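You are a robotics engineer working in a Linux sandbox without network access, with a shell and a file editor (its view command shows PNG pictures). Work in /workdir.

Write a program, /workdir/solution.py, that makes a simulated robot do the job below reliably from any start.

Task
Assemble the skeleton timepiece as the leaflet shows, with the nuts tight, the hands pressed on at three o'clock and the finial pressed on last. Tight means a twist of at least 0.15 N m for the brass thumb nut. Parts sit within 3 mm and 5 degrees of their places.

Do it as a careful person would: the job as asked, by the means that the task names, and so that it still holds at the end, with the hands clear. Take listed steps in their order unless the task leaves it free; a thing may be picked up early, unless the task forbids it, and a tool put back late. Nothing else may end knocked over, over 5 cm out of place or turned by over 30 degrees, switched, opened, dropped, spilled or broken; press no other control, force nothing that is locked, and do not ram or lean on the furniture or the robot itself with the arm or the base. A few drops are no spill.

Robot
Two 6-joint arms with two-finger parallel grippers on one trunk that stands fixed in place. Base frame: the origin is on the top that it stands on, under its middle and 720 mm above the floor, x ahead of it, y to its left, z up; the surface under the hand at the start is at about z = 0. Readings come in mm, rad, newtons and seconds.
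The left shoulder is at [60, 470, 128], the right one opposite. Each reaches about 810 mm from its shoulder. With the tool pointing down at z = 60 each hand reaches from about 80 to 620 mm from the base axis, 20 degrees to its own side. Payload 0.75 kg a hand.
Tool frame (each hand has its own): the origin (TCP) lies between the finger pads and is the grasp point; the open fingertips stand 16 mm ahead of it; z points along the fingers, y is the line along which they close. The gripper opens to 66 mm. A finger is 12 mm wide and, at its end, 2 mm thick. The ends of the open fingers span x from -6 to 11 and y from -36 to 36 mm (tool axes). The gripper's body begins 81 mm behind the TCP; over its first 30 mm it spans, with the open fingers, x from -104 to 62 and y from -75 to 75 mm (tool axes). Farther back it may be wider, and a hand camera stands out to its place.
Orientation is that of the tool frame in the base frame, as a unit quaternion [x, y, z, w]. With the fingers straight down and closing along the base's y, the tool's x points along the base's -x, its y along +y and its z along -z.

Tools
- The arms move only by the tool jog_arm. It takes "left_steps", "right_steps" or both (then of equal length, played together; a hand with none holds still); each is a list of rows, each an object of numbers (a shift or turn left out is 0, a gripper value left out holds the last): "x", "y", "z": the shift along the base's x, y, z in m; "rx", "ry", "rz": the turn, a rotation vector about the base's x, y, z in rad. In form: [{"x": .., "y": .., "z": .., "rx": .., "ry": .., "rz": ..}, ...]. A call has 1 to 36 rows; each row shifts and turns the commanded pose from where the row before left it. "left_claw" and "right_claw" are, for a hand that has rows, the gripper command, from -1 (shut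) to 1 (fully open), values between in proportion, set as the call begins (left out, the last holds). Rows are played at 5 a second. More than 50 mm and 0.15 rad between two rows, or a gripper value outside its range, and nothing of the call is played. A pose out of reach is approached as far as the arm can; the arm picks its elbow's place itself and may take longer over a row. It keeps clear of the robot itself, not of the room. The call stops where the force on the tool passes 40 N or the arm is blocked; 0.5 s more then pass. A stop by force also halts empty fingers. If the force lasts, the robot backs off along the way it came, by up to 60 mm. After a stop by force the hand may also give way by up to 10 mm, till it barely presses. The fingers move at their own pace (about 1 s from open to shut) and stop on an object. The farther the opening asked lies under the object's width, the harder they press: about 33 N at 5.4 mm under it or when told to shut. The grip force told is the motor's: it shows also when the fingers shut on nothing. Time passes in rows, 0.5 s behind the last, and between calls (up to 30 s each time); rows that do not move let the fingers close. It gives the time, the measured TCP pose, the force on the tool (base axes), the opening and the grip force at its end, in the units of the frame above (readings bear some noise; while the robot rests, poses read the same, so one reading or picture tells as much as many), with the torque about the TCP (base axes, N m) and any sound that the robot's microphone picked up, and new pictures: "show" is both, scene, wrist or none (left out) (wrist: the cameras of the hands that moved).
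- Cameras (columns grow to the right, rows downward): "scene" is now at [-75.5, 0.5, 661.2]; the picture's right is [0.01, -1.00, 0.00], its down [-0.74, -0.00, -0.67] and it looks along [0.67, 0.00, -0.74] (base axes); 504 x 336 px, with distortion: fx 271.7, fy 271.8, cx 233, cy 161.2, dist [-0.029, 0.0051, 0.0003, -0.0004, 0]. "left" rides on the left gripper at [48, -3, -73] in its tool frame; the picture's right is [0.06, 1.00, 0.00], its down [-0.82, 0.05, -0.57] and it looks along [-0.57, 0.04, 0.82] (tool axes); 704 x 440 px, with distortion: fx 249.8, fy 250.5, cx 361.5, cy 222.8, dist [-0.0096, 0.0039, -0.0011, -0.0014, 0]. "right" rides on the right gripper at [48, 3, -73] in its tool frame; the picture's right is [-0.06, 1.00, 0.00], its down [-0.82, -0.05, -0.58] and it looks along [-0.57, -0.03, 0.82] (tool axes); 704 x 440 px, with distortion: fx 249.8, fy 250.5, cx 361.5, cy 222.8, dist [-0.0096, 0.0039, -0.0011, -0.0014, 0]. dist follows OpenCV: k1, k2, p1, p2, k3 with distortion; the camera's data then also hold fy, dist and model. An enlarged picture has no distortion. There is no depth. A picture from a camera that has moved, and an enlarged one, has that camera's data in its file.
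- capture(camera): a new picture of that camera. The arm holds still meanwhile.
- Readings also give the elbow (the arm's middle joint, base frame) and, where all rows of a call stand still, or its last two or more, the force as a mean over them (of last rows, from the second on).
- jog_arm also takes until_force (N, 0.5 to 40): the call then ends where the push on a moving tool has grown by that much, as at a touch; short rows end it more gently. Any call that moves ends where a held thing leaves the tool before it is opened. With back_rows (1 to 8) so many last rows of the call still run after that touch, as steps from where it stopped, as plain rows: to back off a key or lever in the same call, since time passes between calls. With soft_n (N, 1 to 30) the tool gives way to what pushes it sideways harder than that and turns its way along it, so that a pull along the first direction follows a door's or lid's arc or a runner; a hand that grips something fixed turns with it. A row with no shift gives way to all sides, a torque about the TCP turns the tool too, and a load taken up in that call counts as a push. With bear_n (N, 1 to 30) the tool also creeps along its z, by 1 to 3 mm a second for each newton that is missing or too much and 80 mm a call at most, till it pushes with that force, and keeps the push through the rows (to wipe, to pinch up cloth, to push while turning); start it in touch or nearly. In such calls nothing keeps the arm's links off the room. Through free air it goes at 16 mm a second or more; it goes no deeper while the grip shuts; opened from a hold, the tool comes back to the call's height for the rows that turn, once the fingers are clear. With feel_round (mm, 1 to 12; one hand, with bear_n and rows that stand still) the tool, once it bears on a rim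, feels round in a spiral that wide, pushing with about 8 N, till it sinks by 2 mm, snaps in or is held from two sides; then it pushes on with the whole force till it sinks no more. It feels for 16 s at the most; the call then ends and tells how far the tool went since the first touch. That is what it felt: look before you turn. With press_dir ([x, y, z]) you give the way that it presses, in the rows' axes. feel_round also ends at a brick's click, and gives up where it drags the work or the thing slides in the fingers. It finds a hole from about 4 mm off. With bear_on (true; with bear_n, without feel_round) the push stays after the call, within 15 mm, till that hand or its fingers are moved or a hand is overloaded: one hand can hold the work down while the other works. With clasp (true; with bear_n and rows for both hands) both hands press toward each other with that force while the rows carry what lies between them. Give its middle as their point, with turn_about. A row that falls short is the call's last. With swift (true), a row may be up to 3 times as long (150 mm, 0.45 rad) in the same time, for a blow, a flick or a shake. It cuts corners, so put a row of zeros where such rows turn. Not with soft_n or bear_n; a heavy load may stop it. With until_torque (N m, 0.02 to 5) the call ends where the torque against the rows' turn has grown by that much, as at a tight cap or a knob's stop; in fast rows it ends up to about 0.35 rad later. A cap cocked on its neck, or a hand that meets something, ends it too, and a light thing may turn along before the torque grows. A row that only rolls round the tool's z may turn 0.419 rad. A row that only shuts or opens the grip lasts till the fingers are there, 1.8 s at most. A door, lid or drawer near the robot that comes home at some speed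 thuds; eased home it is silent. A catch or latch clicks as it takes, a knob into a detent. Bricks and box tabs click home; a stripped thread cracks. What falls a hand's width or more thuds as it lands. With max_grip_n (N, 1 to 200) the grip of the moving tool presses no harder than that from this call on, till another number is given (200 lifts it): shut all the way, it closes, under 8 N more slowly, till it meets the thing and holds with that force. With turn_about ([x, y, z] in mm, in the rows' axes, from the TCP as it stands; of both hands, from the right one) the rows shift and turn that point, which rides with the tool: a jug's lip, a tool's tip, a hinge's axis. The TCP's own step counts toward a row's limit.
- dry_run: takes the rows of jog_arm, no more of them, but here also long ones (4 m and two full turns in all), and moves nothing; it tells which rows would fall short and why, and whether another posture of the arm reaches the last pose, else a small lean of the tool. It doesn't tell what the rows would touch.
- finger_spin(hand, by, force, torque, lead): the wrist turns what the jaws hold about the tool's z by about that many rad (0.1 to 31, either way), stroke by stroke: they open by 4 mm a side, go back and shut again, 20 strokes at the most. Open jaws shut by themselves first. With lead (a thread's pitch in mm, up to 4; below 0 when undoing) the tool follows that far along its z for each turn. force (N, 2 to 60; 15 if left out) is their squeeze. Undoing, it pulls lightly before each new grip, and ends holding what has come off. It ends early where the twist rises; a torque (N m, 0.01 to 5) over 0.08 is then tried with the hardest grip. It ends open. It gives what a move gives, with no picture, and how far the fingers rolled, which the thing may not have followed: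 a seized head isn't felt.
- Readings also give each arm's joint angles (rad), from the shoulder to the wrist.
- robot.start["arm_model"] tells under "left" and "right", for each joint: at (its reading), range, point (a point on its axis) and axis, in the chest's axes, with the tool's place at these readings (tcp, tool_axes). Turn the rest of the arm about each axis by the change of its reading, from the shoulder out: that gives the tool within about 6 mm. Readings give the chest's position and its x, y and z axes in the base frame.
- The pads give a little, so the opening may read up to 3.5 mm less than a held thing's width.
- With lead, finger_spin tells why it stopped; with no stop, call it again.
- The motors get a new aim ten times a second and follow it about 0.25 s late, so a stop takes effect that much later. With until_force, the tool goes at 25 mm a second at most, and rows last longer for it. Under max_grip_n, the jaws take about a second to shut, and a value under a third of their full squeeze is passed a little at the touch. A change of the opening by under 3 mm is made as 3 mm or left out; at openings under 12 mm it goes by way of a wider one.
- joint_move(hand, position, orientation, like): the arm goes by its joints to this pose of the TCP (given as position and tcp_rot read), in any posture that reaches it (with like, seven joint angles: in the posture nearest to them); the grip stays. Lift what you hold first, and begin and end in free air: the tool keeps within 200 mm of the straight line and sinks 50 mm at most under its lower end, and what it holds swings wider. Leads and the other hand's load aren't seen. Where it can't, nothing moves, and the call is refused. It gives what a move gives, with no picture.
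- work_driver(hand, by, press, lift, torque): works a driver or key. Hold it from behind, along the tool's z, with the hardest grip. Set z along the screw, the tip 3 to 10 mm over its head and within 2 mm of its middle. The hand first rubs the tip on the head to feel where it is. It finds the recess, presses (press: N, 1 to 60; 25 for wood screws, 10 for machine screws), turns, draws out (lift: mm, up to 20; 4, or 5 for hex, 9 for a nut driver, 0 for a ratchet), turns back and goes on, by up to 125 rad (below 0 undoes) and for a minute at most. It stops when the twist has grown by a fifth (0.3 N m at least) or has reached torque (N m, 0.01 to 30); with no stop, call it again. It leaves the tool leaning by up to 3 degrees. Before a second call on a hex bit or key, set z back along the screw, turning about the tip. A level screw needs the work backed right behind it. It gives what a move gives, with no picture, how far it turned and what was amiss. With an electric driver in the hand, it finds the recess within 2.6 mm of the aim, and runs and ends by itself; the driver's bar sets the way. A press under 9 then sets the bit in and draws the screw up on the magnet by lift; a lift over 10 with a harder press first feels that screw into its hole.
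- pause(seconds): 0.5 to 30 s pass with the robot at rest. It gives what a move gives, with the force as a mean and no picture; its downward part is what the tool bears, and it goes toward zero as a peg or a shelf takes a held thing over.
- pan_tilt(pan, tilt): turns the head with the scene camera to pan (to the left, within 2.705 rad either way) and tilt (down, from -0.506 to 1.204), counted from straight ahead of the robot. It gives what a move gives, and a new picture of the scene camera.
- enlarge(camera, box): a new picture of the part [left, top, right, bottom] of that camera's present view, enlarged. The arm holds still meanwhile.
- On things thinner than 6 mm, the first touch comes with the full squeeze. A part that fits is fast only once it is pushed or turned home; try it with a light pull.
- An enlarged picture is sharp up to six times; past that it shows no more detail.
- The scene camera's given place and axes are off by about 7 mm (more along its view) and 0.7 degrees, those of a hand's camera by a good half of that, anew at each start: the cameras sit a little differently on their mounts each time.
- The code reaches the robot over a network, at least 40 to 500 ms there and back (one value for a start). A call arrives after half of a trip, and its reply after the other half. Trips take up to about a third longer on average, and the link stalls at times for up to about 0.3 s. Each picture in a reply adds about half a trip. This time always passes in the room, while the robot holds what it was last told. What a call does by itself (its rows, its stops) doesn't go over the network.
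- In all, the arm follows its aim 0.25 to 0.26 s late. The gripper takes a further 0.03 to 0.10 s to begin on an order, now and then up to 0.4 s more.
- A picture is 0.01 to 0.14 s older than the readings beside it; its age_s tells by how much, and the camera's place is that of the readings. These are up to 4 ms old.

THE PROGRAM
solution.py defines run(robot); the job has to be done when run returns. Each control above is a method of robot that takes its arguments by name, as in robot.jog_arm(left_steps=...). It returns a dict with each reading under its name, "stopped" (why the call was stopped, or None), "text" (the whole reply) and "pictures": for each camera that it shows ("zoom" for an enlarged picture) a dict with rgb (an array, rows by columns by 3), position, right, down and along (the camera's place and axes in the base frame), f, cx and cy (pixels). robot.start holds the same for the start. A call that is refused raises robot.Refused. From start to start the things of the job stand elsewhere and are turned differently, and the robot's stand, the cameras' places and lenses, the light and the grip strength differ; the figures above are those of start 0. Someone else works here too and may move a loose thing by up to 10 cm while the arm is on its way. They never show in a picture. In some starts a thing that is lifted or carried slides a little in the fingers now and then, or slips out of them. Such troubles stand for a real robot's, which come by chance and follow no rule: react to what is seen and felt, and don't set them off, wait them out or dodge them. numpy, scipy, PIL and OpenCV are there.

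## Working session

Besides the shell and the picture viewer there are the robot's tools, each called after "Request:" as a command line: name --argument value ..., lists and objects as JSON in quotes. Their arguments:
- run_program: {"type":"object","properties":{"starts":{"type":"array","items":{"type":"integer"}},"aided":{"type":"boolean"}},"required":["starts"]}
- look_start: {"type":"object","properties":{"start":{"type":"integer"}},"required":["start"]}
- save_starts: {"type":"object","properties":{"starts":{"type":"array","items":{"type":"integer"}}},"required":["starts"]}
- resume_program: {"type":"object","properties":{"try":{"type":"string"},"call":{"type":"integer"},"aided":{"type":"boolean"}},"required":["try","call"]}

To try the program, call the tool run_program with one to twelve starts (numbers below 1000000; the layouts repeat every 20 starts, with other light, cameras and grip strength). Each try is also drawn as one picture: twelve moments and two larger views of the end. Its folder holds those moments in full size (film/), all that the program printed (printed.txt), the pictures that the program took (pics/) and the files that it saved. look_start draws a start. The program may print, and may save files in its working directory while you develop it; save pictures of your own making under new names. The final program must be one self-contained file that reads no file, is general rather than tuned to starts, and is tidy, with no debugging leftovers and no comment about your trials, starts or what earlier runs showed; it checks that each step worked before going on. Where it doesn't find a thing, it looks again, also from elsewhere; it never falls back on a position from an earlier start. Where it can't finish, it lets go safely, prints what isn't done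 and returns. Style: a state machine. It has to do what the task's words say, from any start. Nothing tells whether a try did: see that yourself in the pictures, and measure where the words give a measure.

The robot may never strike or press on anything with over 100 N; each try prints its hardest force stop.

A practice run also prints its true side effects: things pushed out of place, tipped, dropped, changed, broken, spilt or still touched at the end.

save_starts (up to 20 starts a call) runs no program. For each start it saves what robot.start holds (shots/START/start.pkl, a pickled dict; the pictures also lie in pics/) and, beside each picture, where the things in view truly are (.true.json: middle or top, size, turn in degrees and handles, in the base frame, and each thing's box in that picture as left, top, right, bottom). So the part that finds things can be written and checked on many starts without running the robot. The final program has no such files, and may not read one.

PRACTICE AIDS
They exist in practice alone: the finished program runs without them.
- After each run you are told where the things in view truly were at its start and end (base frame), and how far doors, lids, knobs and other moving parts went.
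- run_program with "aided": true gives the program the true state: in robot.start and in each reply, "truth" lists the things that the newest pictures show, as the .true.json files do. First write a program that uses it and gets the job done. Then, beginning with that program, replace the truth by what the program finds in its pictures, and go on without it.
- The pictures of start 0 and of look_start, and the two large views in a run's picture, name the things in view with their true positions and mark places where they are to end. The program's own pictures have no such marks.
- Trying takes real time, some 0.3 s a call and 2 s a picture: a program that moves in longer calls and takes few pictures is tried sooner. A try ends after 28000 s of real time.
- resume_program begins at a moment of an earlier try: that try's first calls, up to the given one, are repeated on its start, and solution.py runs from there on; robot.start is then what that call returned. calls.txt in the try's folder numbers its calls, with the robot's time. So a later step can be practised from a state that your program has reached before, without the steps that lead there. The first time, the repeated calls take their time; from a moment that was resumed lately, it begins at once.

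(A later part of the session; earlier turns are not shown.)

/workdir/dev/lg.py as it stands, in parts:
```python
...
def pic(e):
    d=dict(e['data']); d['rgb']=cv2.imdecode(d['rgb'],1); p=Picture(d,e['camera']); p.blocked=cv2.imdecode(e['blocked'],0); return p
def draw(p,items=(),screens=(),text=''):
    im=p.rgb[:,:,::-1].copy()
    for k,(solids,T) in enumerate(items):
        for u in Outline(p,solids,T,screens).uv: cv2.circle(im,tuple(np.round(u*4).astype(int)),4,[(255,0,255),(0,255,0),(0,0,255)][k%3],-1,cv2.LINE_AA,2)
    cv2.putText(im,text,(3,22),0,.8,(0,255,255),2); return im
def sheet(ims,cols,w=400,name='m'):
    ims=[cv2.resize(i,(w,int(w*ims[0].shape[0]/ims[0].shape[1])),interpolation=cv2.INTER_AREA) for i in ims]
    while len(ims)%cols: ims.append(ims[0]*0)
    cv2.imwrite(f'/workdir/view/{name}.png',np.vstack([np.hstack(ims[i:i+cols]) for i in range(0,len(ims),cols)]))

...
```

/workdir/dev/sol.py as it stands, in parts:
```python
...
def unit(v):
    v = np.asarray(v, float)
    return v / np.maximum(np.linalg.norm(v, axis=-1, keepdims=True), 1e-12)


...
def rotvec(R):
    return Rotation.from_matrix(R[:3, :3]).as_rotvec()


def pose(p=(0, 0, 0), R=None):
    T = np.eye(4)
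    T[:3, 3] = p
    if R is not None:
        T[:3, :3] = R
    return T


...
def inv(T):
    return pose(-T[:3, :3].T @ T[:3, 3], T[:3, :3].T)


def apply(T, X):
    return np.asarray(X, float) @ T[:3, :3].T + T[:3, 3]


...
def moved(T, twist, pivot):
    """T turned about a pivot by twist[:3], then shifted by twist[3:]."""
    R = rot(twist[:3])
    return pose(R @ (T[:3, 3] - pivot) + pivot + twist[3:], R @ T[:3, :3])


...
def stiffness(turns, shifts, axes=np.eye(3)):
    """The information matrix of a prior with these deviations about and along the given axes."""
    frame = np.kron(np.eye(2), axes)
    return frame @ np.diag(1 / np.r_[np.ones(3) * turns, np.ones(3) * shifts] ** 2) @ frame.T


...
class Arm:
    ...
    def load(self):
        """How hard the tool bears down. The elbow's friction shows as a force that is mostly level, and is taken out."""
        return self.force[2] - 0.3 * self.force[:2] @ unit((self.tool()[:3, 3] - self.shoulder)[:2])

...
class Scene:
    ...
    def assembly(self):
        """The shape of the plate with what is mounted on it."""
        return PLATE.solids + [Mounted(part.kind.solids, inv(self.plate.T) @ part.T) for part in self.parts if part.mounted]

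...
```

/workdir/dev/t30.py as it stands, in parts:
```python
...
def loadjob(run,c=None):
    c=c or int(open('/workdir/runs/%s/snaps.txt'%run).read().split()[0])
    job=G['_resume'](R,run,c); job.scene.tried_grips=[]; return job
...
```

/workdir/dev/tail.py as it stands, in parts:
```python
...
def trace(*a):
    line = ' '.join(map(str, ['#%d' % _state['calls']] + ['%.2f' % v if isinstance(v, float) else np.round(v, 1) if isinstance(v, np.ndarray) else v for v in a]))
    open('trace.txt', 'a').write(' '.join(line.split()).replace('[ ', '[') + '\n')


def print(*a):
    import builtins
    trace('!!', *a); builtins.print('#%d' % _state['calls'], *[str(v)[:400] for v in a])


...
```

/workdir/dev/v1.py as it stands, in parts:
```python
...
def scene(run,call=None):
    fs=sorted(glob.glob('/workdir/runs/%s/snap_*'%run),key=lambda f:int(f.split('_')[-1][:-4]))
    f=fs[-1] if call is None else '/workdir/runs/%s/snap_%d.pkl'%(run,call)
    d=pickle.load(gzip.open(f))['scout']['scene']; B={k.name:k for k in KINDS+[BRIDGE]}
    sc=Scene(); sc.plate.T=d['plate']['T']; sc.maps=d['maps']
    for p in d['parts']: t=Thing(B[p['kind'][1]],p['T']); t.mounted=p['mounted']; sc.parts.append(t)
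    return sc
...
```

View /workdir/view/m.png

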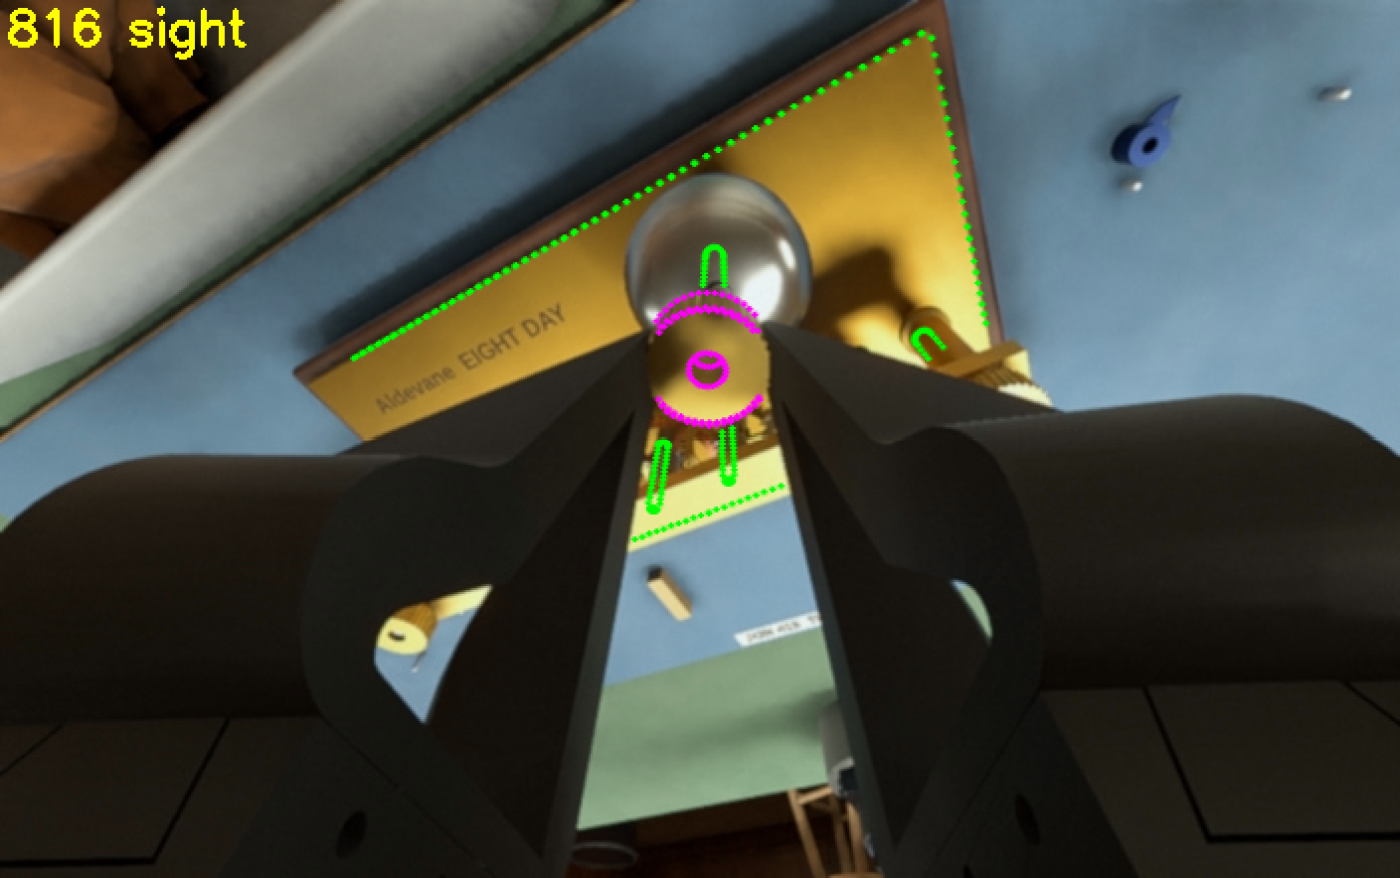

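```bash
cd /workdir/dev; cat > t40.py <<'E'
"""first plate update of each tracker, with other priors"""
from t30 import *
import itertools
def cases(run):
    L=load(run); snaps=[l.split() for l in open('/workdir/runs/%s/snaps.txt'%run)]
    for c,name,*_ in snaps:
        if name not in('align','screw'): continue
        c=int(c); tag='sight' if name=='align' else 'see_seated'
        e=next((e for e in L if e['call']>c and e['tag']==tag),None)
        if e is None or not any(n=='plate' for n,_ in e.get('marks',[])): continue
        if any(int(s[0])>c and int(s[0])<e['call'] for s in snaps): continue
        job=loadjob(run,c); st=G['LEAFLET'][job.done]
        scr=[(job.handling.kind.solids,e['marks'][0][1] if name=='align' else job.scene.plate.T@st.seat)]
        yield e['call'],name,pic(e),job.scene.assembly(),job.scene.plate.T,st.tip,scr
def fit(p,shape,T,tip,scr,sz,depths,pen=0):
    doubt=np.linalg.inv(stiffness(0.02,[4,4,sz]))+np.linalg.inv(stiffness(0.004,0.5))
    away=unit(apply(T,tip)-p.eye); guesses=[pose(away*d)@T for d in depths]
    f=G['seek_edges'](p,shape,guesses,tip,np.linalg.inv(doubt),12,scr,len(guesses),T)
    return f.support,apply(f.T,tip)-apply(T,tip),np.degrees(rotvec(f.T@inv(T)))
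if __name__=='__main__':
  out=[]
  for run in sys.argv[1:]:
    for c,name,*a in cases(run):
        r=[fit(*a,4,np.arange(-9,10,3)),fit(*a,1.0,np.arange(-6,7,3)),fit(*a,0.4,np.arange(-6,7,3))]
        out.append((run,c,name,r))
        if any(abs(x[1][2]+0.8)>2.3 or x[0]<r[0][0]-0.08 for x in r): print(run,c,name,*['| %.2f %s %s'%(s,d.round(1),t.round(1)[:2]) for s,d,t in r],flush=True)
  for k in range(3): print(k,'z mean/sd',np.mean([o[3][k][1][2] for o in out]).round(2),np.std([o[3][k][1][2] for o in out]).round(2),'support',np.mean([o[3][k][0] for o in out]).round(3),len(out))
E
(timeout 550 python t40.py 046_start118 045_start77 046_start105 > /tmp/a.txt 2>&1 &  timeout 550 python t40.py 043_start24 043_start32 046_start111 > /tmp/b.txt 2>&1; wait); cat /tmp/a.txt /tmp/b.txt | cut -c1-200 | tail -30
```

```text
046_start118 532 align | 0.75 [-0.3  1.7  1.7] [ 0.5 -0.7] | 0.76 [-0.3  1.5  1.3] [ 0.4 -0.7] | 0.73 [-0.2  1.3  0.6] [ 0.2 -0.5]
046_start118 801 screw | 0.88 [ 0.7 -0.5  3. ] [ 0.3 -0.7] | 0.85 [-0.1 -0.5 -0. ] [ 0.1 -0.2] | 0.85 [-0.1 -0.5 -0. ] [ 0.1 -0.2]
046_start118 816 align | 0.90 [-1.1  1.3  6.7] [ 0.2 -1.1] | 0.89 [-2.1 -0.5 -0.6] [-0.2 -1.6] | 0.89 [-2.1 -0.4 -0.3] [-0.2 -1.7]
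045_start77 441 align | 0.92 [-1.3  1.1 -2.4] [ 0.2 -0.2] | 0.89 [-1.2  1.  -1.9] [ 0.3 -0.1] | 0.83 [-1.1  0.8 -1.1] [ 0.5 -0. ]
045_start77 523 align | 0.96 [3.5 3.4 5.8] [ 0.6 -0.5] | 0.85 [3.9 2.6 5. ] [ 1.  -0.3] | 0.76 [3.5 4.8 0.6] [1.7 0.4]
045_start77 615 align | 0.71 [-1.   1.5  1.6] [ 0.2 -0.9] | 0.71 [-1.   1.4  1.5] [ 0.2 -0.9] | 0.67 [-0.7  0.8  0.5] [ 0.  -0.4]
045_start77 780 align | 0.90 [-0.9 -0.1 -2.4] [0.2 0. ] | 0.89 [-0.8 -0.  -1.9] [0.1 0. ] | 0.81 [-0.3  0.2 -0.3] [-0.3  0. ]
046_start105 607 align | 0.70 [0.5 1.  2.7] [ 0.3 -0.7] | 0.69 [0.5 1.4 2.6] [ 0.3 -0.8] | 0.66 [1.6 0.  0.3] [-0.1  0.3]
046_start105 857 screw | 0.88 [-0.4  0.   3.7] [ 0.4 -0.6] | 0.85 [-1.2 -0.1 -0.2] [0.4 0.1] | 0.87 [-1.6  0.5  0.3] [-0.2 -0.3]
0 z mean/sd -0.35 1.73 support 0.849 58
1 z mean/sd -0.43 1.07 support 0.846 58
2 z mean/sd -0.36 0.48 support 0.837 58
043_start24 161 align | 0.80 [-0.7  0.5  1.6] [ 0.1 -0.7] | 0.80 [-0.7  0.5  1.3] [ 0.1 -0.7] | 0.77 [ 0.2  0.5 -0.4] [0.2 0.7]
043_start32 519 align | 1.04 [ 0.3  1.4 -2.4] [-0.1 -0. ] | 1.03 [ 0.3  1.  -1.6] [-0.2 -0.2] | 0.94 [ 0.3  1.  -0.9] [-0.4 -0.4]
043_start32 848 align | 0.94 [ 1.3  0.4 -2.6] [ 0.4 -0.3] | 0.91 [ 1.4  0.4 -1.8] [ 0.2 -0.3] | 0.84 [ 1.4  0.5 -0.7] [-0.1 -0.5]
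043_start32 989 align | 0.98 [ 0.1 -2.2 -2.1] [-0.1  0.1] | 0.97 [ 0.1 -2.4 -1.9] [-0.1  0.1] | 0.84 [ 0.8 -3.9 -0.3] [-0.4  0.1]
046_start111 152 align | 0.83 [-0.9 -0.   2.3] [ 0.1 -0.6] | 0.82 [-1.1  0.   1.8] [ 0.1 -0.8] | 0.80 [-0.4 -0.1 -0.2] [0.3 0.4]
046_start111 993 screw | 0.88 [-1.6 -0.9 -3.9] [-0.6 -0.4] | 0.85 [-0.9 -1.7 -0.4] [ 0.8 -0.1] | 0.88 [-0.8 -1.5 -0. ] [ 0.7 -0. ]
0 z mean/sd -0.53 0.92 support 0.871 52
1 z mean/sd -0.34 0.63 support 0.871 52
2 z mean/sd -0.26 0.31 support 0.864 52
```

```bash
cd /workdir/dev; cat > s5.py <<'E'
import sys,glob,re,numpy as np
for want in ('brass thumb nut','finial'):
  feel=[];fin=[]
  for run in sys.argv[1:]:
    for f in sorted(glob.glob('/workdir/runs/%s_start*/trace.txt'%run)):
      txt=open(f).read()
      for blk in re.split(r'(?m)^#\d+ == ',txt)[1:]:
        if not blk.startswith(want) or ' final ' not in blk.splitlines()[0]: continue
        blk=re.split(r'strokes|  ?push|hang',blk)[0]
        pre=blk.split('blocked')[0]
        o=re.findall(r'offset \[([^\]]*)\]',pre)
        if 'blocked' in blk and o:
            v=[float(x) for x in o[-1].split()]; feel.append(v[2])
            w=[float(x) for x in re.findall(r'offset \[([^\]]*)\]',blk)[-1].split()]; fin.append(w[2])
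            if abs(v[2]-1.5)>2.5 or want!='finial' and w[2]<-7: print(f[14:-10],want,v,w)
  print(want,'feel',np.sort(feel)); print('final',np.sort(fin))
E
python s5.py 043 045 046 | cut -c1-260; sed -i 's/stiffness(0.02,\[4,4,sz\])/stiffness([tl,tl,0.02],[4,4,sz])/; s/depths,pen=0/depths,tl=0.02/; s/fit(\*a,0.4,np.arange(-6,7,3))/fit(*a,0.9,np.arange(-6,7,3),0.004)/' t40.py; (timeout 550 python t40.py 046_start118 045_start77 046_start105 > /tmp/a.txt 2>&1 &  timeout 550 python t40.py 043_start24 043_start32 046_start111 > /tmp/b.txt 2>&1; wait); cat /tmp/a.txt /tmp/b.txt | cut -c1-200 | tail -30;  awk '/^#52[0-9] |^#53[0-9] /' ../runs/045_start77/trace.txt | cut -c1-120
```

```text
046_start118 brass thumb nut [-3.6, -4.8, -8.7] [-1.6, -2.3, -9.2]
brass thumb nut feel [-8.7 -0.7 -0.6 -0.6 -0.2 -0.1 -0.1 -0.1 -0.  -0.   0.1  0.1  0.1  0.2
  0.2  0.3  0.3  0.4  0.5  0.5  0.6  0.7  0.8  0.8  0.8  0.8  0.9  1.
  1.1  1.2  1.2  1.3  1.4  1.4  1.5  1.5  1.5  1.5  1.5  1.6  1.7  1.7
  1.7  1.8  1.8  1.8  1.8  1.8  1.8  1.9  2.   2.   2.   2.1  2.2  2.2
  2.2  2.3  2.3  2.3  2.4  2.6  2.6  2.7  2.8  2.8  2.9]
final [-9.2 -7.  -6.1 -5.7 -5.7 -5.6 -5.5 -5.5 -5.5 -5.5 -5.5 -5.5 -5.5 -5.4
 -5.4 -5.4 -5.4 -5.4 -5.4 -5.4 -5.3 -5.3 -5.3 -5.3 -5.3 -5.3 -5.3 -5.2
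 -5.2 -5.2 -5.2 -5.2 -5.2 -5.1 -5.1 -5.1 -5.1 -5.  -5.  -5.  -5.  -5.
 -5.  -5.  -4.9 -4.9 -4.9 -4.9 -4.9 -4.9 -4.9 -4.9 -4.8 -4.8 -4.8 -4.8
 -4.8 -4.7 -4.7 -4.6 -4.6 -4.5 -4.1 -4.  -4.  -2.5  2.7]
043_start22 finial [-3.6, 2.0, -2.2] [-0.6, -1.4, -3.1]
043_start36 finial [-2.0, 3.4, -2.8] [-0.5, -0.9, -5.3]
046_start112 finial [-3.3, 2.7, -1.3] [-0.8, -1.3, -4.2]
finial feel [-2.8 -2.2 -1.3 -1.  -0.7 -0.7 -0.6 -0.4 -0.4 -0.3 -0.3 -0.3 -0.2 -0.1
 -0.1  0.   0.1  0.1  0.3]
final [-6.3 -5.5 -5.5 -5.4 -5.3 -5.3 -5.3 -5.2 -5.2 -5.1 -5.  -5.  -5.  -4.9
 -4.5 -4.2 -4.1 -3.7 -3.1]
046_start118 532 align | 0.75 [-0.3  1.7  1.7] [ 0.5 -0.7] | 0.76 [-0.3  1.5  1.3] [ 0.4 -0.7] | 0.70 [ 0.1  0.8 -0.2] [ 0.1 -0. ]
046_start118 801 screw | 0.88 [ 0.7 -0.5  3. ] [ 0.3 -0.7] | 0.85 [-0.1 -0.5 -0. ] [ 0.1 -0.2] | 0.85 [-0.  -0.4 -0.1] [ 0.1 -0.2]
046_start118 816 align | 0.90 [-1.1  1.3  6.7] [ 0.2 -1.1] | 0.89 [-2.1 -0.5 -0.6] [-0.2 -1.6] | 0.81 [-0.5 -0.8 -1. ] [-0.  -0.1]
045_start77 523 align | 0.96 [3.5 3.4 5.8] [ 0.6 -0.5] | 0.85 [3.9 2.6 5. ] [ 1.  -0.3] | 0.73 [3.4 5.5 1.7] [0.3 0.1]
045_start77 615 align | 0.71 [-1.   1.5  1.6] [ 0.2 -0.9] | 0.71 [-1.   1.4  1.5] [ 0.2 -0.9] | 0.66 [ 0.2  0.4 -0.2] [0.  0.2]
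046_start105 607 align | 0.70 [0.5 1.  2.7] [ 0.3 -0.7] | 0.69 [0.5 1.4 2.6] [ 0.3 -0.8] | 0.67 [ 1.3 -0.   0.3] [-0.   0.2]
046_start105 857 screw | 0.88 [-0.4  0.   3.7] [ 0.4 -0.6] | 0.85 [-1.2 -0.1 -0.2] [0.4 0.1] | 0.85 [-1.2  0.3  0.1] [0.1 0.1]
0 z mean/sd -0.35 1.73 support 0.849 58
1 z mean/sd -0.43 1.07 support 0.846 58
2 z mean/sd -0.55 0.67 support 0.836 58
043_start24 161 align | 0.80 [-0.7  0.5  1.6] [ 0.1 -0.7] | 0.80 [-0.7  0.5  1.3] [ 0.1 -0.7] | 0.79 [-0.2  0.5  1.8] [ 0.1 -0.2]
046_start111 152 align | 0.83 [-0.9 -0.   2.3] [ 0.1 -0.6] | 0.82 [-1.1  0.   1.8] [ 0.1 -0.8] | 0.79 [-0.7 -0.  -0.7] [0.2 0. ]
046_start111 993 screw | 0.88 [-1.6 -0.9 -3.9] [-0.6 -0.4] | 0.85 [-0.9 -1.7 -0.4] [ 0.8 -0.1] | 0.90 [-0.9 -0.9 -0.7] [ 0.2 -0.1]
0 z mean/sd -0.53 0.92 support 0.871 52
1 z mean/sd -0.34 0.63 support 0.871 52
2 z mean/sd -0.4 0.58 support 0.869 52
#520 held 1.02 pad [0.1 -0.2 -1.1] turn [0.3 -0.6 -0. ] opening 50.20
#523 plate 0.98 339 [3.5 3.4 5.8] [0.6 -0.5 0.1]
#523 offset [-0.1 -10.9 14.9] tilt [-0.4 0.6 -0.2] [-1.5 0.4 -3. ]
#525 plate 0.51 219 [-2.2 -1.6 1. ] [0.5 -0.4 0.4]
#525 offset [3.1 1.9 11.5] tilt [0.1 -0.8 -0.3] [-12. -13.6 -3.2]
#527 plate 0.55 234 [-0.9 -1.4 -0.5] [0.5 -0.5 0.4]
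#527 offset [2.7 3.8 5.5] tilt [0.4 -0.2 -0.3] [-5.6 -4.8 -0.4]
#529 plate 0.56 240 [0.1 -0.7 -2.1] [-0.2 -0.9 0.4]
#529 offset [0.7 0.7 10.2] tilt [0.7 0.4 -0.2] [13.5 15.1 1.7]
#531 offset [-0.2 0.2 10.5] tilt [1. 0.8 0.5] [-4.5 -4.6 -2.9]
#533 plate 0.49 216 [-0.1 -0.3 -0.4] [-0.3 -1.3 0.3]
#533 offset [0. 0.6 -8.9] tilt [0.2 2.7 0.7] [-4.8 -6. 0.6]
#535 plate 0.57 197 [-1.1 0.4 -1.3] [-0.3 -1.4 0.2]
#535 offset [0.6 1.2 -14.4] tilt [0.4 0.3 -0. ] [14.3 14.5 -0.1]
#539 plate 0.56 188 [0.3 0.1 0.5] [-0.1 -1.7 0.2]
#539 check 1.24 [0.3 1.3 -2.9] [0.2 -0. 0.1] [([456.0, -49.0, 78.0], -58.0, 0)]
```

```bash
cd /workdir/dev; cat > /tmp/t.py <<'E'
from t40 import *
for c,name,p,shape,T,tip,scr in cases('045_start77'):
    if c==523:
        s,d,t=fit(p,shape,T,tip,scr,4,np.arange(-9,10,3))
        T2=moved(T,np.r_[np.radians(t),d],apply(T,tip))
        f=G['fit_edges']([p],shape,T,tip,stiffness([0.005,0.005,0.02],[4,4,1]),(6,4,3,2,2),scr)
        print(f.support,apply(f.T,tip)-apply(T,tip))
        sheet([draw(p,[(shape,T)],scr,'prior'),draw(p,[(shape,T2)],scr,'old'),draw(p,[(shape,f.T)],scr,'local')],2,900); break
E
PYTHONPATH=.:$PYTHONPATH python /tmp/t.py
```

```text
0.4831583258830026 [ 0.32  0.8  -0.67]
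```

View /workdir/view/m.png

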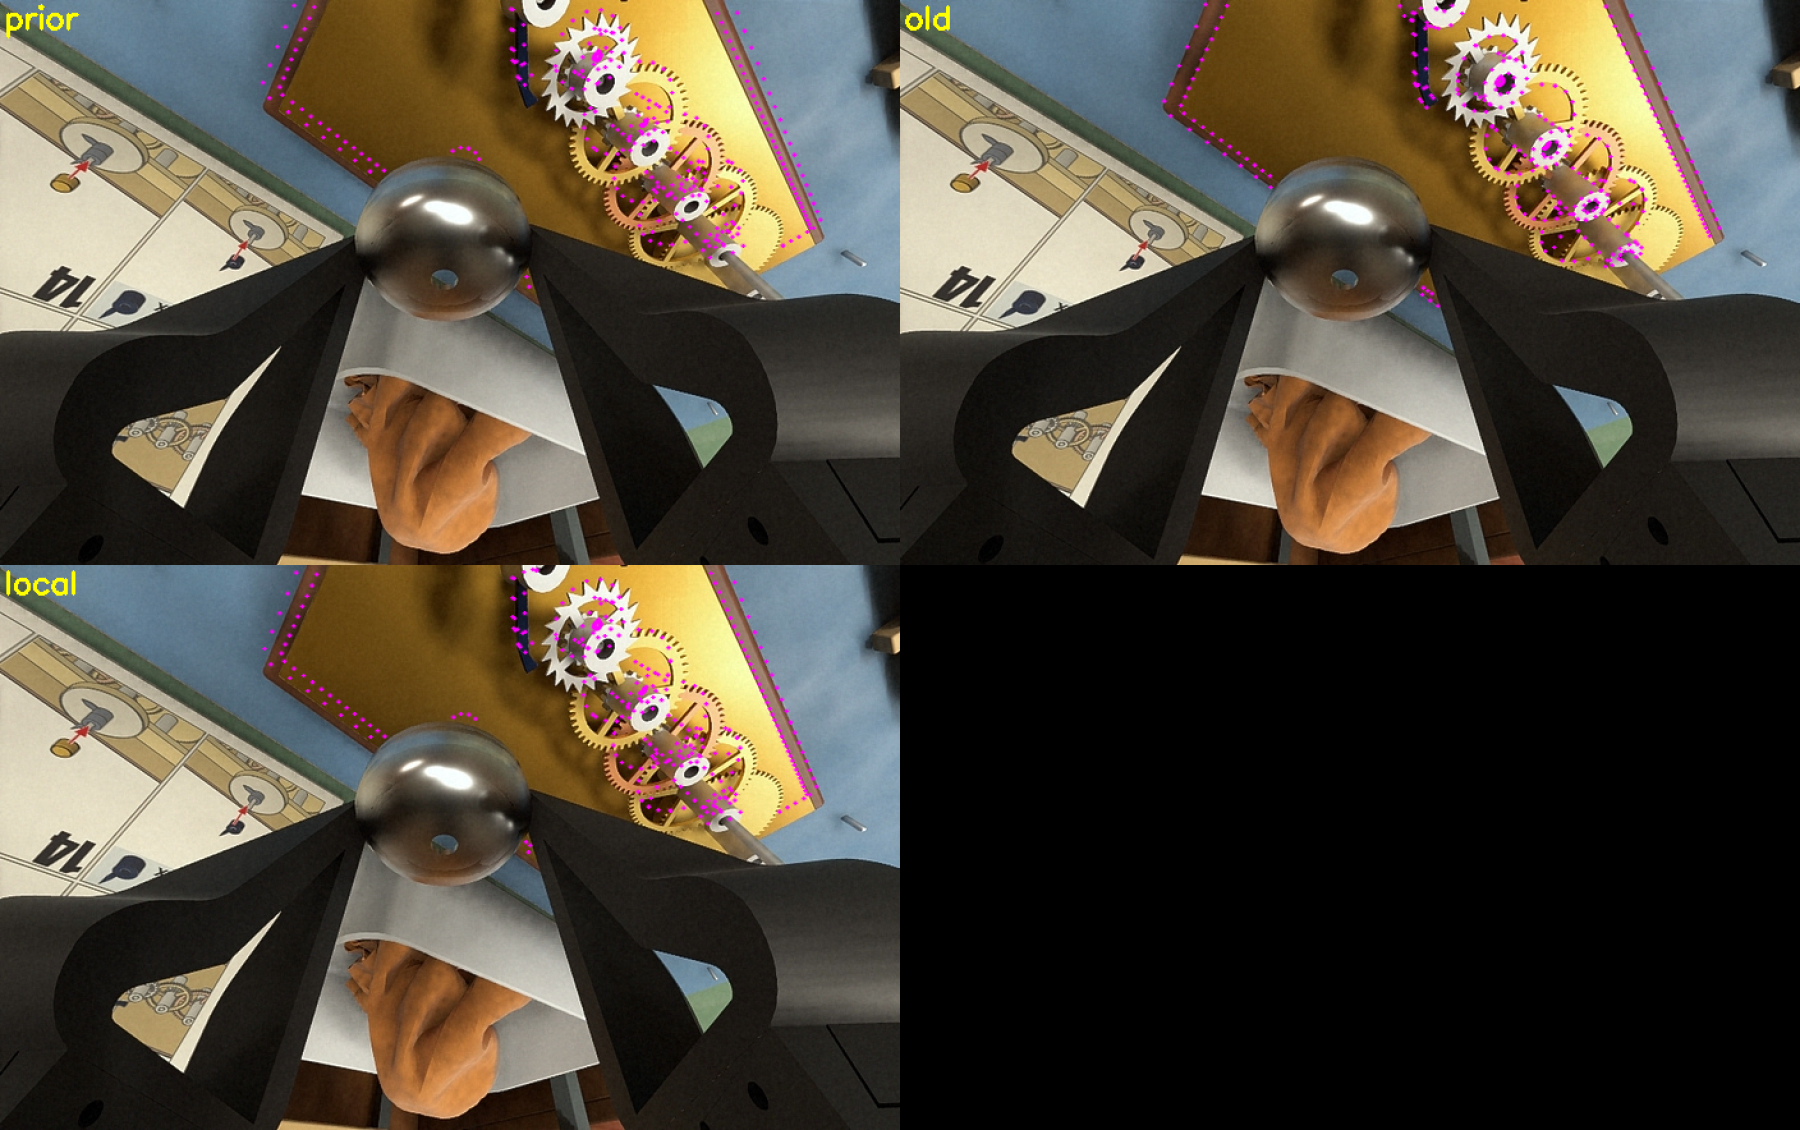

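```bash
cd /workdir/dev; cat > /tmp/t.py <<'E'
from lg import *
L=load('046_start118')
print([(e['call'],e['tag'][:11]) for e in L if 864<e['call']<912]); print([e['call'] for e in L if e['tag']=='sweep_plate'])
ims=[draw(pic(e),text='%d %s'%(e['call'],e['tag'])) for e in L if 864<e['call']<900][:12]
sheet(ims,4,480)
E
PYTHONPATH=.:$PYTHONPATH python /tmp/t.py; cat ../src/e_search.py
```

```text
[(870, 'sight_plate'), (871, 'sight_plate'), (874, 'sight_plate'), (875, 'sight_plate'), (877, 'sweep'), (879, 'close_look'), (882, 'close_look'), (885, 'close_look'), (888, 'sweep_plate'), (890, 'close_look'), (893, 'sweep'), (895, 'sweep'), (897, 'close_look'), (900, 'sweep'), (902, 'close_look'), (904, 'sweep'), (907, 'sweep'), (909, 'close_look'), (911, 'close_look')]
[888, 958, 1038, 1114, 1182, 1270]
# ----------------------------------------------------------- finding things

def ramp(x, zero, one):
    return np.clip((x - zero) / (one - zero), 0, 1)


def grown(mask, radius):
    return cv2.distanceTransform((mask == 0).astype(np.uint8), cv2.DIST_L2, 5) <= radius


def bulky(mask, density):
    """The parts of a mask that are far larger than any part of the timepiece."""
    return grown(~grown(~mask, 38 * density), 40 * density) & mask


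def mat_colour(picture):
    """The colour of the blue mat in a picture, or None if too little of it shows."""
    rgb = picture.rgb[::4, ::4].reshape(-1, 3).astype(float)
    blue = (rgb[:, 2] > 1.2 * rgb[:, 0]) & (rgb[:, 2] > 0.97 * rgb[:, 1]) & (rgb[:, 1] > 55)
    return np.median(rgb[blue], axis=0) if blue.mean() > 0.04 else None


class Plan:
    """A picture laid out on a level round a point, each cell rated as brass, steel, dark or ground.

    The ground is the table and the mat or, given the plate's pose, its sheet, which is of a deep, dull yellow.
    """

    def __init__(self, picture, mat, centre, half, density, plate=None):
        self.picture, self.level, self.density = picture, centre[2], density
        self.floors = (TABLE, MAT) if plate is None else (PLATE_LEVEL, PLATE_LEVEL)
        self.origin = centre[:2] - half
        x, y = np.meshgrid(*[np.arange(low, high, 1 / density) for low, high in zip(self.origin, centre[:2] + half)])
        self.points = np.dstack([x, y, np.full(x.shape, self.level)]).astype(np.float32)
        uv = picture.project(self.points)
        self.seen = picture.shows(uv, 0)
        blur = max(0.5 * picture.f[0] / (picture.eye[2] - self.level) / density, 0.5)
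        rgb = picture.sample(cv2.GaussianBlur(picture.rgb.astype(np.float32), (0, 0), blur), uv)
        r, g, b = np.moveaxis(np.log((rgb + 6) / np.float32(mat + 6)), 2, 0)
        glaring = ramp(rgb[..., :2].min(2), 225, 245) * ramp(rgb[..., :2].min(2) - rgb[..., 2], 30, 60)
        red, yellow = np.maximum(ramp(r - g, 0.06, 0.18), glaring), np.maximum(ramp(r - b, 0.78, 1.05), glaring)
        dark = ramp(r, -0.8, -1.15) * (1 - red * yellow)
        share = np.dstack([red * yellow, red * (1 - yellow) * (1 - dark), dark, (1 - red) * (1 - dark)])
        if plate is not None:
            sheet = ~grown(~self.covered([Thing(SHEET, plate)], 0), 3 * density)
            bare = ramp(g - b - np.median((g - b)[sheet]), -0.4, -0.2) * ramp(g - np.median(g[sheet]), 0.45, 0.27)
            share += bare[..., None] * (np.float32([0, 0, 0, 1]) - share)
            self.seen &= sheet
        self.ground = share[..., GROUND] * self.seen
        self.blue = (self.ground > 0.7) & (b - g > -0.25)
        self.worth = (share - 0.4 * share[..., GROUND:] - np.float32([0.3, 0.1, 0.3, 0.35])) * self.seen[..., None]

    def cells(self, X):
        eye = self.picture.eye
        X = eye + (X - eye) * ((self.level - eye[2]) / np.minimum(X[:, 2:] - eye[2], -20))
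        return (X[:, :2] - self.origin) * self.density

    def stamp(self, kind, T):
        """A painting of a part at pose T with ground round it, and the cell where its corner lies.

        The anchor's tube mirrors the mat when it stands upright, so it is left out then.
        """
        eye, border = apply(inv(T), self.picture.eye), int(np.ceil((1.5 + 0.08 * kind.radius) * self.density))
        cells = self.cells(apply(T, kind.corners))
        corner = np.floor(cells.min(0)).astype(int) - border
        image = np.zeros(tuple((np.ceil(cells.max(0)).astype(int) - corner + border + 1)[::-1]) + (4,), np.float32)

        def outline(X):
            return cv2.convexHull(np.round((self.cells(apply(T, X)) - corner) * 8).astype(np.int32))

        painted = kind.painted[2:] if kind is ANCHOR and T[2, 2] > 0.9 else kind.painted
        for solid, corners in sorted(painted, key=lambda item: -abs(eye[2] - (item[0].z0 + item[0].z1) / 2)):
            outlines = [outline(corners)]
            if solid.bore:
                outlines.append(outline(ring(solid.bore, solid.z1 if eye[2] > solid.z0 else solid.z0, 16)))
            cv2.fillPoly(image, outlines, tuple(np.eye(4)[solid.colour]), shift=3)
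            if 0 < solid.bore < 5:
                cv2.fillConvexPoly(image, outlines[1], (0, 0.3, 0.7, 0), shift=3)
        body = image.sum(2)
        image[..., GROUND] = cv2.dilate(body, np.ones((2 * border + 1,) * 2, np.uint8)) - body
        return image, corner

    def match(self, kind, T, reach):
        """Slides a part's painting by up to `reach` mm; gives the area that it explains (mm2) and its pose."""
        stamp, corner = self.stamp(kind, T)
        n = int(np.ceil(reach * self.density))
        shift = np.float32([[1, 0, n - corner[0]], [0, 1, n - corner[1]]])
        window = cv2.warpAffine(self.worth, shift, (stamp.shape[1] + 2 * n, stamp.shape[0] + 2 * n), flags=cv2.INTER_NEAREST)
        _, best, _, place = cv2.minMaxLoc(cv2.matchTemplate(window, stamp, cv2.TM_CCORR))
        height = self.picture.eye[2]
        nearness = (height - apply(T, kind.centre)[2]) / (height - self.level)
        return best / self.density ** 2, pose(np.r_[(np.array(place) - n) / self.density * nearness, 0]) @ T

    def most(self, kind, T):
        """The area that a part's painting at pose T could explain at best."""
        return (self.stamp(kind, T)[0] @ [0.7, 0.9, 0.7, 0.25]).sum() / self.density ** 2

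    def level_at(self, point):
        """The height of what lies round a point: the mat, the table, or something between."""
        near = (np.linalg.norm(self.points[..., :2] - point[:2], axis=2) < 32) & (self.ground > 0.7)
        return np.interp((self.blue[near].sum() + 1) / (near.sum() + 1), (0, 1), self.floors)

    def covered(self, things, margin=4):
        """The cells that these things cover in this view."""
        mask = np.zeros(self.seen.shape, np.uint8)
        for thing in things:
            for corners in thing.kind.lumps:
                cv2.fillConvexPoly(mask, cv2.convexHull(np.round(self.cells(apply(thing.T, corners))).astype(np.int32)), 1)
        return grown(mask, margin * self.density)

    def strange(self):
        """How surely each cell shows something other than ground."""
        return (ramp(self.ground, 0.7, 0.3) * self.seen).astype(np.float32)

    def small(self):
        """The same, without bulky things and long straight ones."""
        strange, length = self.strange(), int(85 * self.density) | 1
        closed = cv2.morphologyEx(strange, cv2.MORPH_CLOSE, np.ones((3, 3), np.uint8))
        slight = ~bulky((closed > 0.5) | ~self.seen, self.density)
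        straight = [cv2.morphologyEx(closed * slight, cv2.MORPH_OPEN, np.ones(shape, np.uint8)) for shape in ((1, length), (length, 1))]
        return np.maximum(strange - cv2.dilate(np.maximum(*straight), np.ones((3, 3), np.uint8)), 0) * slight

    def within(self, reach):
        return np.linalg.norm(self.points - self.picture.eye, axis=2) < reach

    def spots(self, things, reach):
        """Points near the middle of the view where something small and unknown stands out, and how much."""
        small = self.small() * ~self.covered(things)
        fine, broad = (cv2.GaussianBlur(small, (0, 0), width * self.density) for width in (4, 12))
        merit = (fine + 0.5 * broad) * self.within(reach) * (fine > 0.3)
        while merit.max() > 0:
            best = np.unravel_index(merit.argmax(), merit.shape)
            yield self.points[best].astype(float), float(fine[best])
            cv2.circle(merit, (int(best[1]), int(best[0])), int(24 * self.density), 0, -1)


def postures(kind, tilts):
    """Rotations of a part, spread over these tilts."""
    spins = np.arange(0, 2 * np.pi, np.pi / 4 if np.sin(max(tilts)) > 0.01 else np.pi / 12) if kind.keyed and kind is not DIAL else [0]
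    for tilt in tilts:
        if tilt <= np.pi / 2 + 0.01 or not kind.reversible:
            for way in np.linspace(0, 2 * np.pi, max(1, round((32 if len(tilts) == 1 else 16) * np.sin(tilt))), endpoint=False):
                for spin in spins:
                    yield rot(tilt * np.array([np.cos(way), np.sin(way), 0])) @ rot(EZ * spin)


def resting(kind, R, eye, point, level):
    """The pose of a part, turned by R, that touches a level and has its middle on the ray from the eye to a point."""
    height = level - ((kind.corners - kind.centre) @ R[2]).min()
    middle = eye + (point - eye) * (height - eye[2]) / (point[2] - eye[2])
    return pose(middle - R @ kind.centre, R)


def best_matches(plan, kind, point, tilts, reach, count):
    """The poses in which a part, lying about a point, best explains the colours there, each after its merit."""
    level = plan.level_at(point)

    def attempt(R, near, reach):
        return plan.match(kind, resting(kind, R, plan.picture.eye, near, level), reach)

    matches = []
    for area, T in sorted((attempt(R, point, reach) for R in postures(kind, tilts)), key=lambda match: -match[0]):
        if len(matches) < count and all(angle(T[:3, 2], other[:3, 2]) > 0.6 for _, other in matches):
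            matches.append((area, T))
    for step in (0.2, 0.1, 0.05) * (len(tilts) > 1):
        for i, (_, T) in enumerate(matches):
            turns = np.vstack([np.zeros(3), T[:3, :3].T[:2 + kind.keyed], -T[:3, :3].T[:2 + kind.keyed]]) * step
            matches[i] = max((attempt(rot(v) @ T[:3, :3], apply(T, kind.centre), 3) for v in turns), key=lambda match: match[0])
    return matches


def refine(picture, kind, T, screens=(), reach=2.5, tilt=0.08, depth=5, enough=0.0):
    """Fits a part's edges, starting from a pose that may be some mm and degrees off."""
    middle, (x, y, z) = apply(T, kind.centre), T[:3, :3].T
    away = unit(middle - picture.eye)
    axes = [tilt * x, tilt * y] * (tilt > 0.03) + [0.09 * z] * (kind.keyed and kind is not DIAL)
    turns = [np.zeros(3)] + axes + [-v for v in axes]
    guesses = [moved(T, np.r_[v, d * away], middle) for v in turns for d in (-depth, 0, depth)]
    prior = stiffness([tilt + 0.005, tilt + 0.005, 0.1], 4, T[:3, :3])
    return seek_edges(picture, kind.solids, guesses, kind.centre, prior, reach, screens, enough=enough)


def turn_pointed(picture, kind, fit, screens):
    """A poor fit of a part with a pointer or arms is tried again all the way round its bore."""
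    if kind not in POINTED or fit.support > 0.8 * kind.plainness:
        return fit
    prior, reach = stiffness([0.02, 0.02, 0.1], 1, fit.T[:3, :3]), 2 + 0.5 * picture.scale(fit.pivot)
    other = max((fit_edges([picture], kind.solids, fit.T @ turn(EZ * yaw), kind.centre, prior, (reach, 3, 2), screens)
                 for yaw in np.arange(0, 2 * np.pi, 0.1)), key=lambda other: (other.support - 0.3) * other.count)
    better = other.support > fit.support + 0.05 and other.support * other.count > 1.08 * fit.support * fit.count
    return other if better else fit


def turn_dial(picture, kind, T):
    """A dial's pose turned so that its x points at the red numeral, if that shows. Other parts are left as they are."""
    if kind is not DIAL:
        return T
    X = np.stack([ring(r, DIAL.height, 720) for r in np.arange(14, 25.1, 0.5)])
    uv = picture.project(apply(T, X))
    rgb, seen = picture.sample(picture.rgb.astype(np.float32), uv) + 10, picture.shows(uv)
    red, light = np.log(rgb[..., 0] / rgb[..., 1]), rgb[..., 0] / np.median(rgb[..., 0])
    ink = ramp(red - np.median(red), 0.2, 0.45) * seen * (light > 0.45)
    toward = np.tensordot(ink, unit(X[..., :2]), 2)
    if np.linalg.norm(toward) < max(36, 0.7 * ink.sum()):
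        return T
    strokes = cv2.morphologyEx(np.tile(light[-6:], 3), cv2.MORPH_BLACKHAT, np.ones((1, 15), np.uint8))[:, 720:1440]
    strokes = cv2.GaussianBlur(np.tile((strokes * seen[-6:]).mean(0), 3)[None].astype(np.float32), (0, 0), 1.5)[0, 720:1440]
    near = int(round(np.degrees(heading(toward)) * 2)) + np.arange(-14, 15)
    ticks = [60 * hour for hour in range(12) if hour % 3]
    return T @ turn(EZ * rad(near[strokes[(near[:, None] + ticks) % 720].sum(1).argmax()] / 2))


class Guess:
    """A part that may lie in a picture, with how well its edges and its colours agree."""

    def __init__(self, plan, kind, T, screens, tilt):
        fit = refine(plan.picture, kind, T, screens, tilt=tilt)
        for wider in (0.25, 0.15) * (tilt > 0):
            if 0.4 < fit.support / kind.plainness < 0.8:
                fit = max(fit, refine(plan.picture, kind, fit.T, screens, tilt=wider), key=lambda fit: fit.support)
        self.kind, self.T = kind, turn_dial(plan.picture, kind, fit.T)
        area = plan.match(kind, fit.T, 1)[0]
        lowest, (low, high) = apply(fit.T, kind.corners)[:, 2].min(), plan.floors
        likeness = np.sqrt(ramp(area / plan.most(kind, fit.T) / kind.vividness, 0.4, 0.9))
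        unmistakable = ramp(fit.support / kind.plainness, 0.6, 0.9) * (kind.radius > 26)
        plausible = max(likeness, unmistakable) * (low - 9 < lowest < high + 12)
        self.trust = fit.support / kind.plainness * plausible * (1 if tilt == 0 and fit.T[2, 2] > 0 else 0.85)
        self.merit = self.trust ** 6 * area
        if kind.radius < 20 or abs(fit.T[2, 2]) > 0.998:
            level = high if lowest + plan.level_at(fit.pivot) > low + high else low
            self.T = resting(kind, self.T[:3, :3], plan.picture.eye, fit.pivot, level)


class Sighting:
    """A close picture of a point where a part may lie: on the bench or, given its pose, on the plate."""

    def __init__(self, picture, mat, point, plate=None):
        self.picture, self.mat, self.point, self.plate = picture, mat, point, plate

    def lay_out(self, others):
        """The picture's plan, and the other things that may hide some of it."""
        plan = Plan(self.picture, self.mat, self.point, 75, 1.25, self.plate)
        others = others if self.plate is None else [Thing(POSTS, self.plate)] + others[1:]
        others = [thing for thing in others if np.linalg.norm(thing.middle - self.point) < 70 + thing.kind.radius]
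        plan.worth[plan.covered(others, 0)] *= 0.2
        return plan, [(thing.kind.solids, thing.T) for thing in others]

    def weigh(self, guess, others):
        """How far this picture bears out a guess made from another."""
        plan, screens = self.lay_out(others)
        return Guess(plan, guess.kind, refine(self.picture, guess.kind, guess.T, screens, 7, 0.06).T, screens, 0.05).trust

    def identify(self, kinds, others, tipped):
        """The best guess at which of these kinds of part it is, standing flat or (if `tipped`) lying anyhow."""
        plan, screens = self.lay_out(others)
        matches = []
        for kind in kinds:
            reach = min(30, 10 + kind.radius)
            ways = [([0], 1, 0)] + [([np.pi], 1, 0)] * (kind is NUT or tipped and kind is not BELL and not kind.reversible)
            if kind is BELL:
                ways.append((rad([0, 20]), 1, 0.08))
            elif tipped:
                ways += [([0], 1, 0.25), (rad([90]), 1, 0.08), (rad(np.arange(20, 161, 20)), 3, 0.08)]
            for tilts, count, leeway in ways:
                for area, T in best_matches(plan, kind, self.point, tilts, reach, count):
                    likeness = area / plan.most(kind, T) / kind.vividness
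                    if likeness > 0.5:
                        matches.append((min(likeness, 1.2) * np.sqrt(area), kind, T, leeway))
        matches.sort(key=lambda match: -match[0])
        guesses = [Guess(plan, kind, T, screens, leeway) for _, kind, T, leeway in matches[:12 if tipped else 7]]
        best = max(guesses, key=lambda guess: guess.merit, default=None)
        return best and max((guess for guess in guesses if guess.kind is best.kind), key=lambda guess: guess.trust)


def seek_bridge(picture, mat, near, reach, others):
    """Looks for the bridge in a wide picture; gives its fit or None."""
    plan, T = Plan(picture, mat, near[:3, 3], reach + 140, 0.4), near
    plan.worth[plan.covered(others)] = 0
    for reach, turns in (reach, np.arange(-1.56, 1.57, 0.06)), (8, np.arange(-0.04, 0.05, 0.01)):
        area, T = max((plan.match(BRIDGE, T @ turn(EZ * a), reach) for a in turns), key=lambda match: match[0])
    if area < 2000:
        return None
    return fit_edges([picture], BRIDGE.solids, T, BRIDGE.centre, stiffness(0.02, 8), (5, 4, 3, 2, 2))


def turn_bridge(picture, T):
    """The bridge's pose, the way round in which a close picture shows its middle hole."""
    def hole(T):
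        centres = np.array([[x, y, 0] for x in np.arange(-4, 4.1) for y in np.arange(-8, 8.1)]) + BRIDGE_MIDDLE.mouth
        inner, outer = (picture.sample(picture.tone, picture.project(apply(T, centres[:, None] + ring(r, BRIDGE.height, 12)))) for r in (2, 4.3))
        return np.sort(np.linalg.norm(inner - outer, axis=2), axis=1)[:, 3].max()

    return max(T, T @ turn(EZ * np.pi), key=hole)
```

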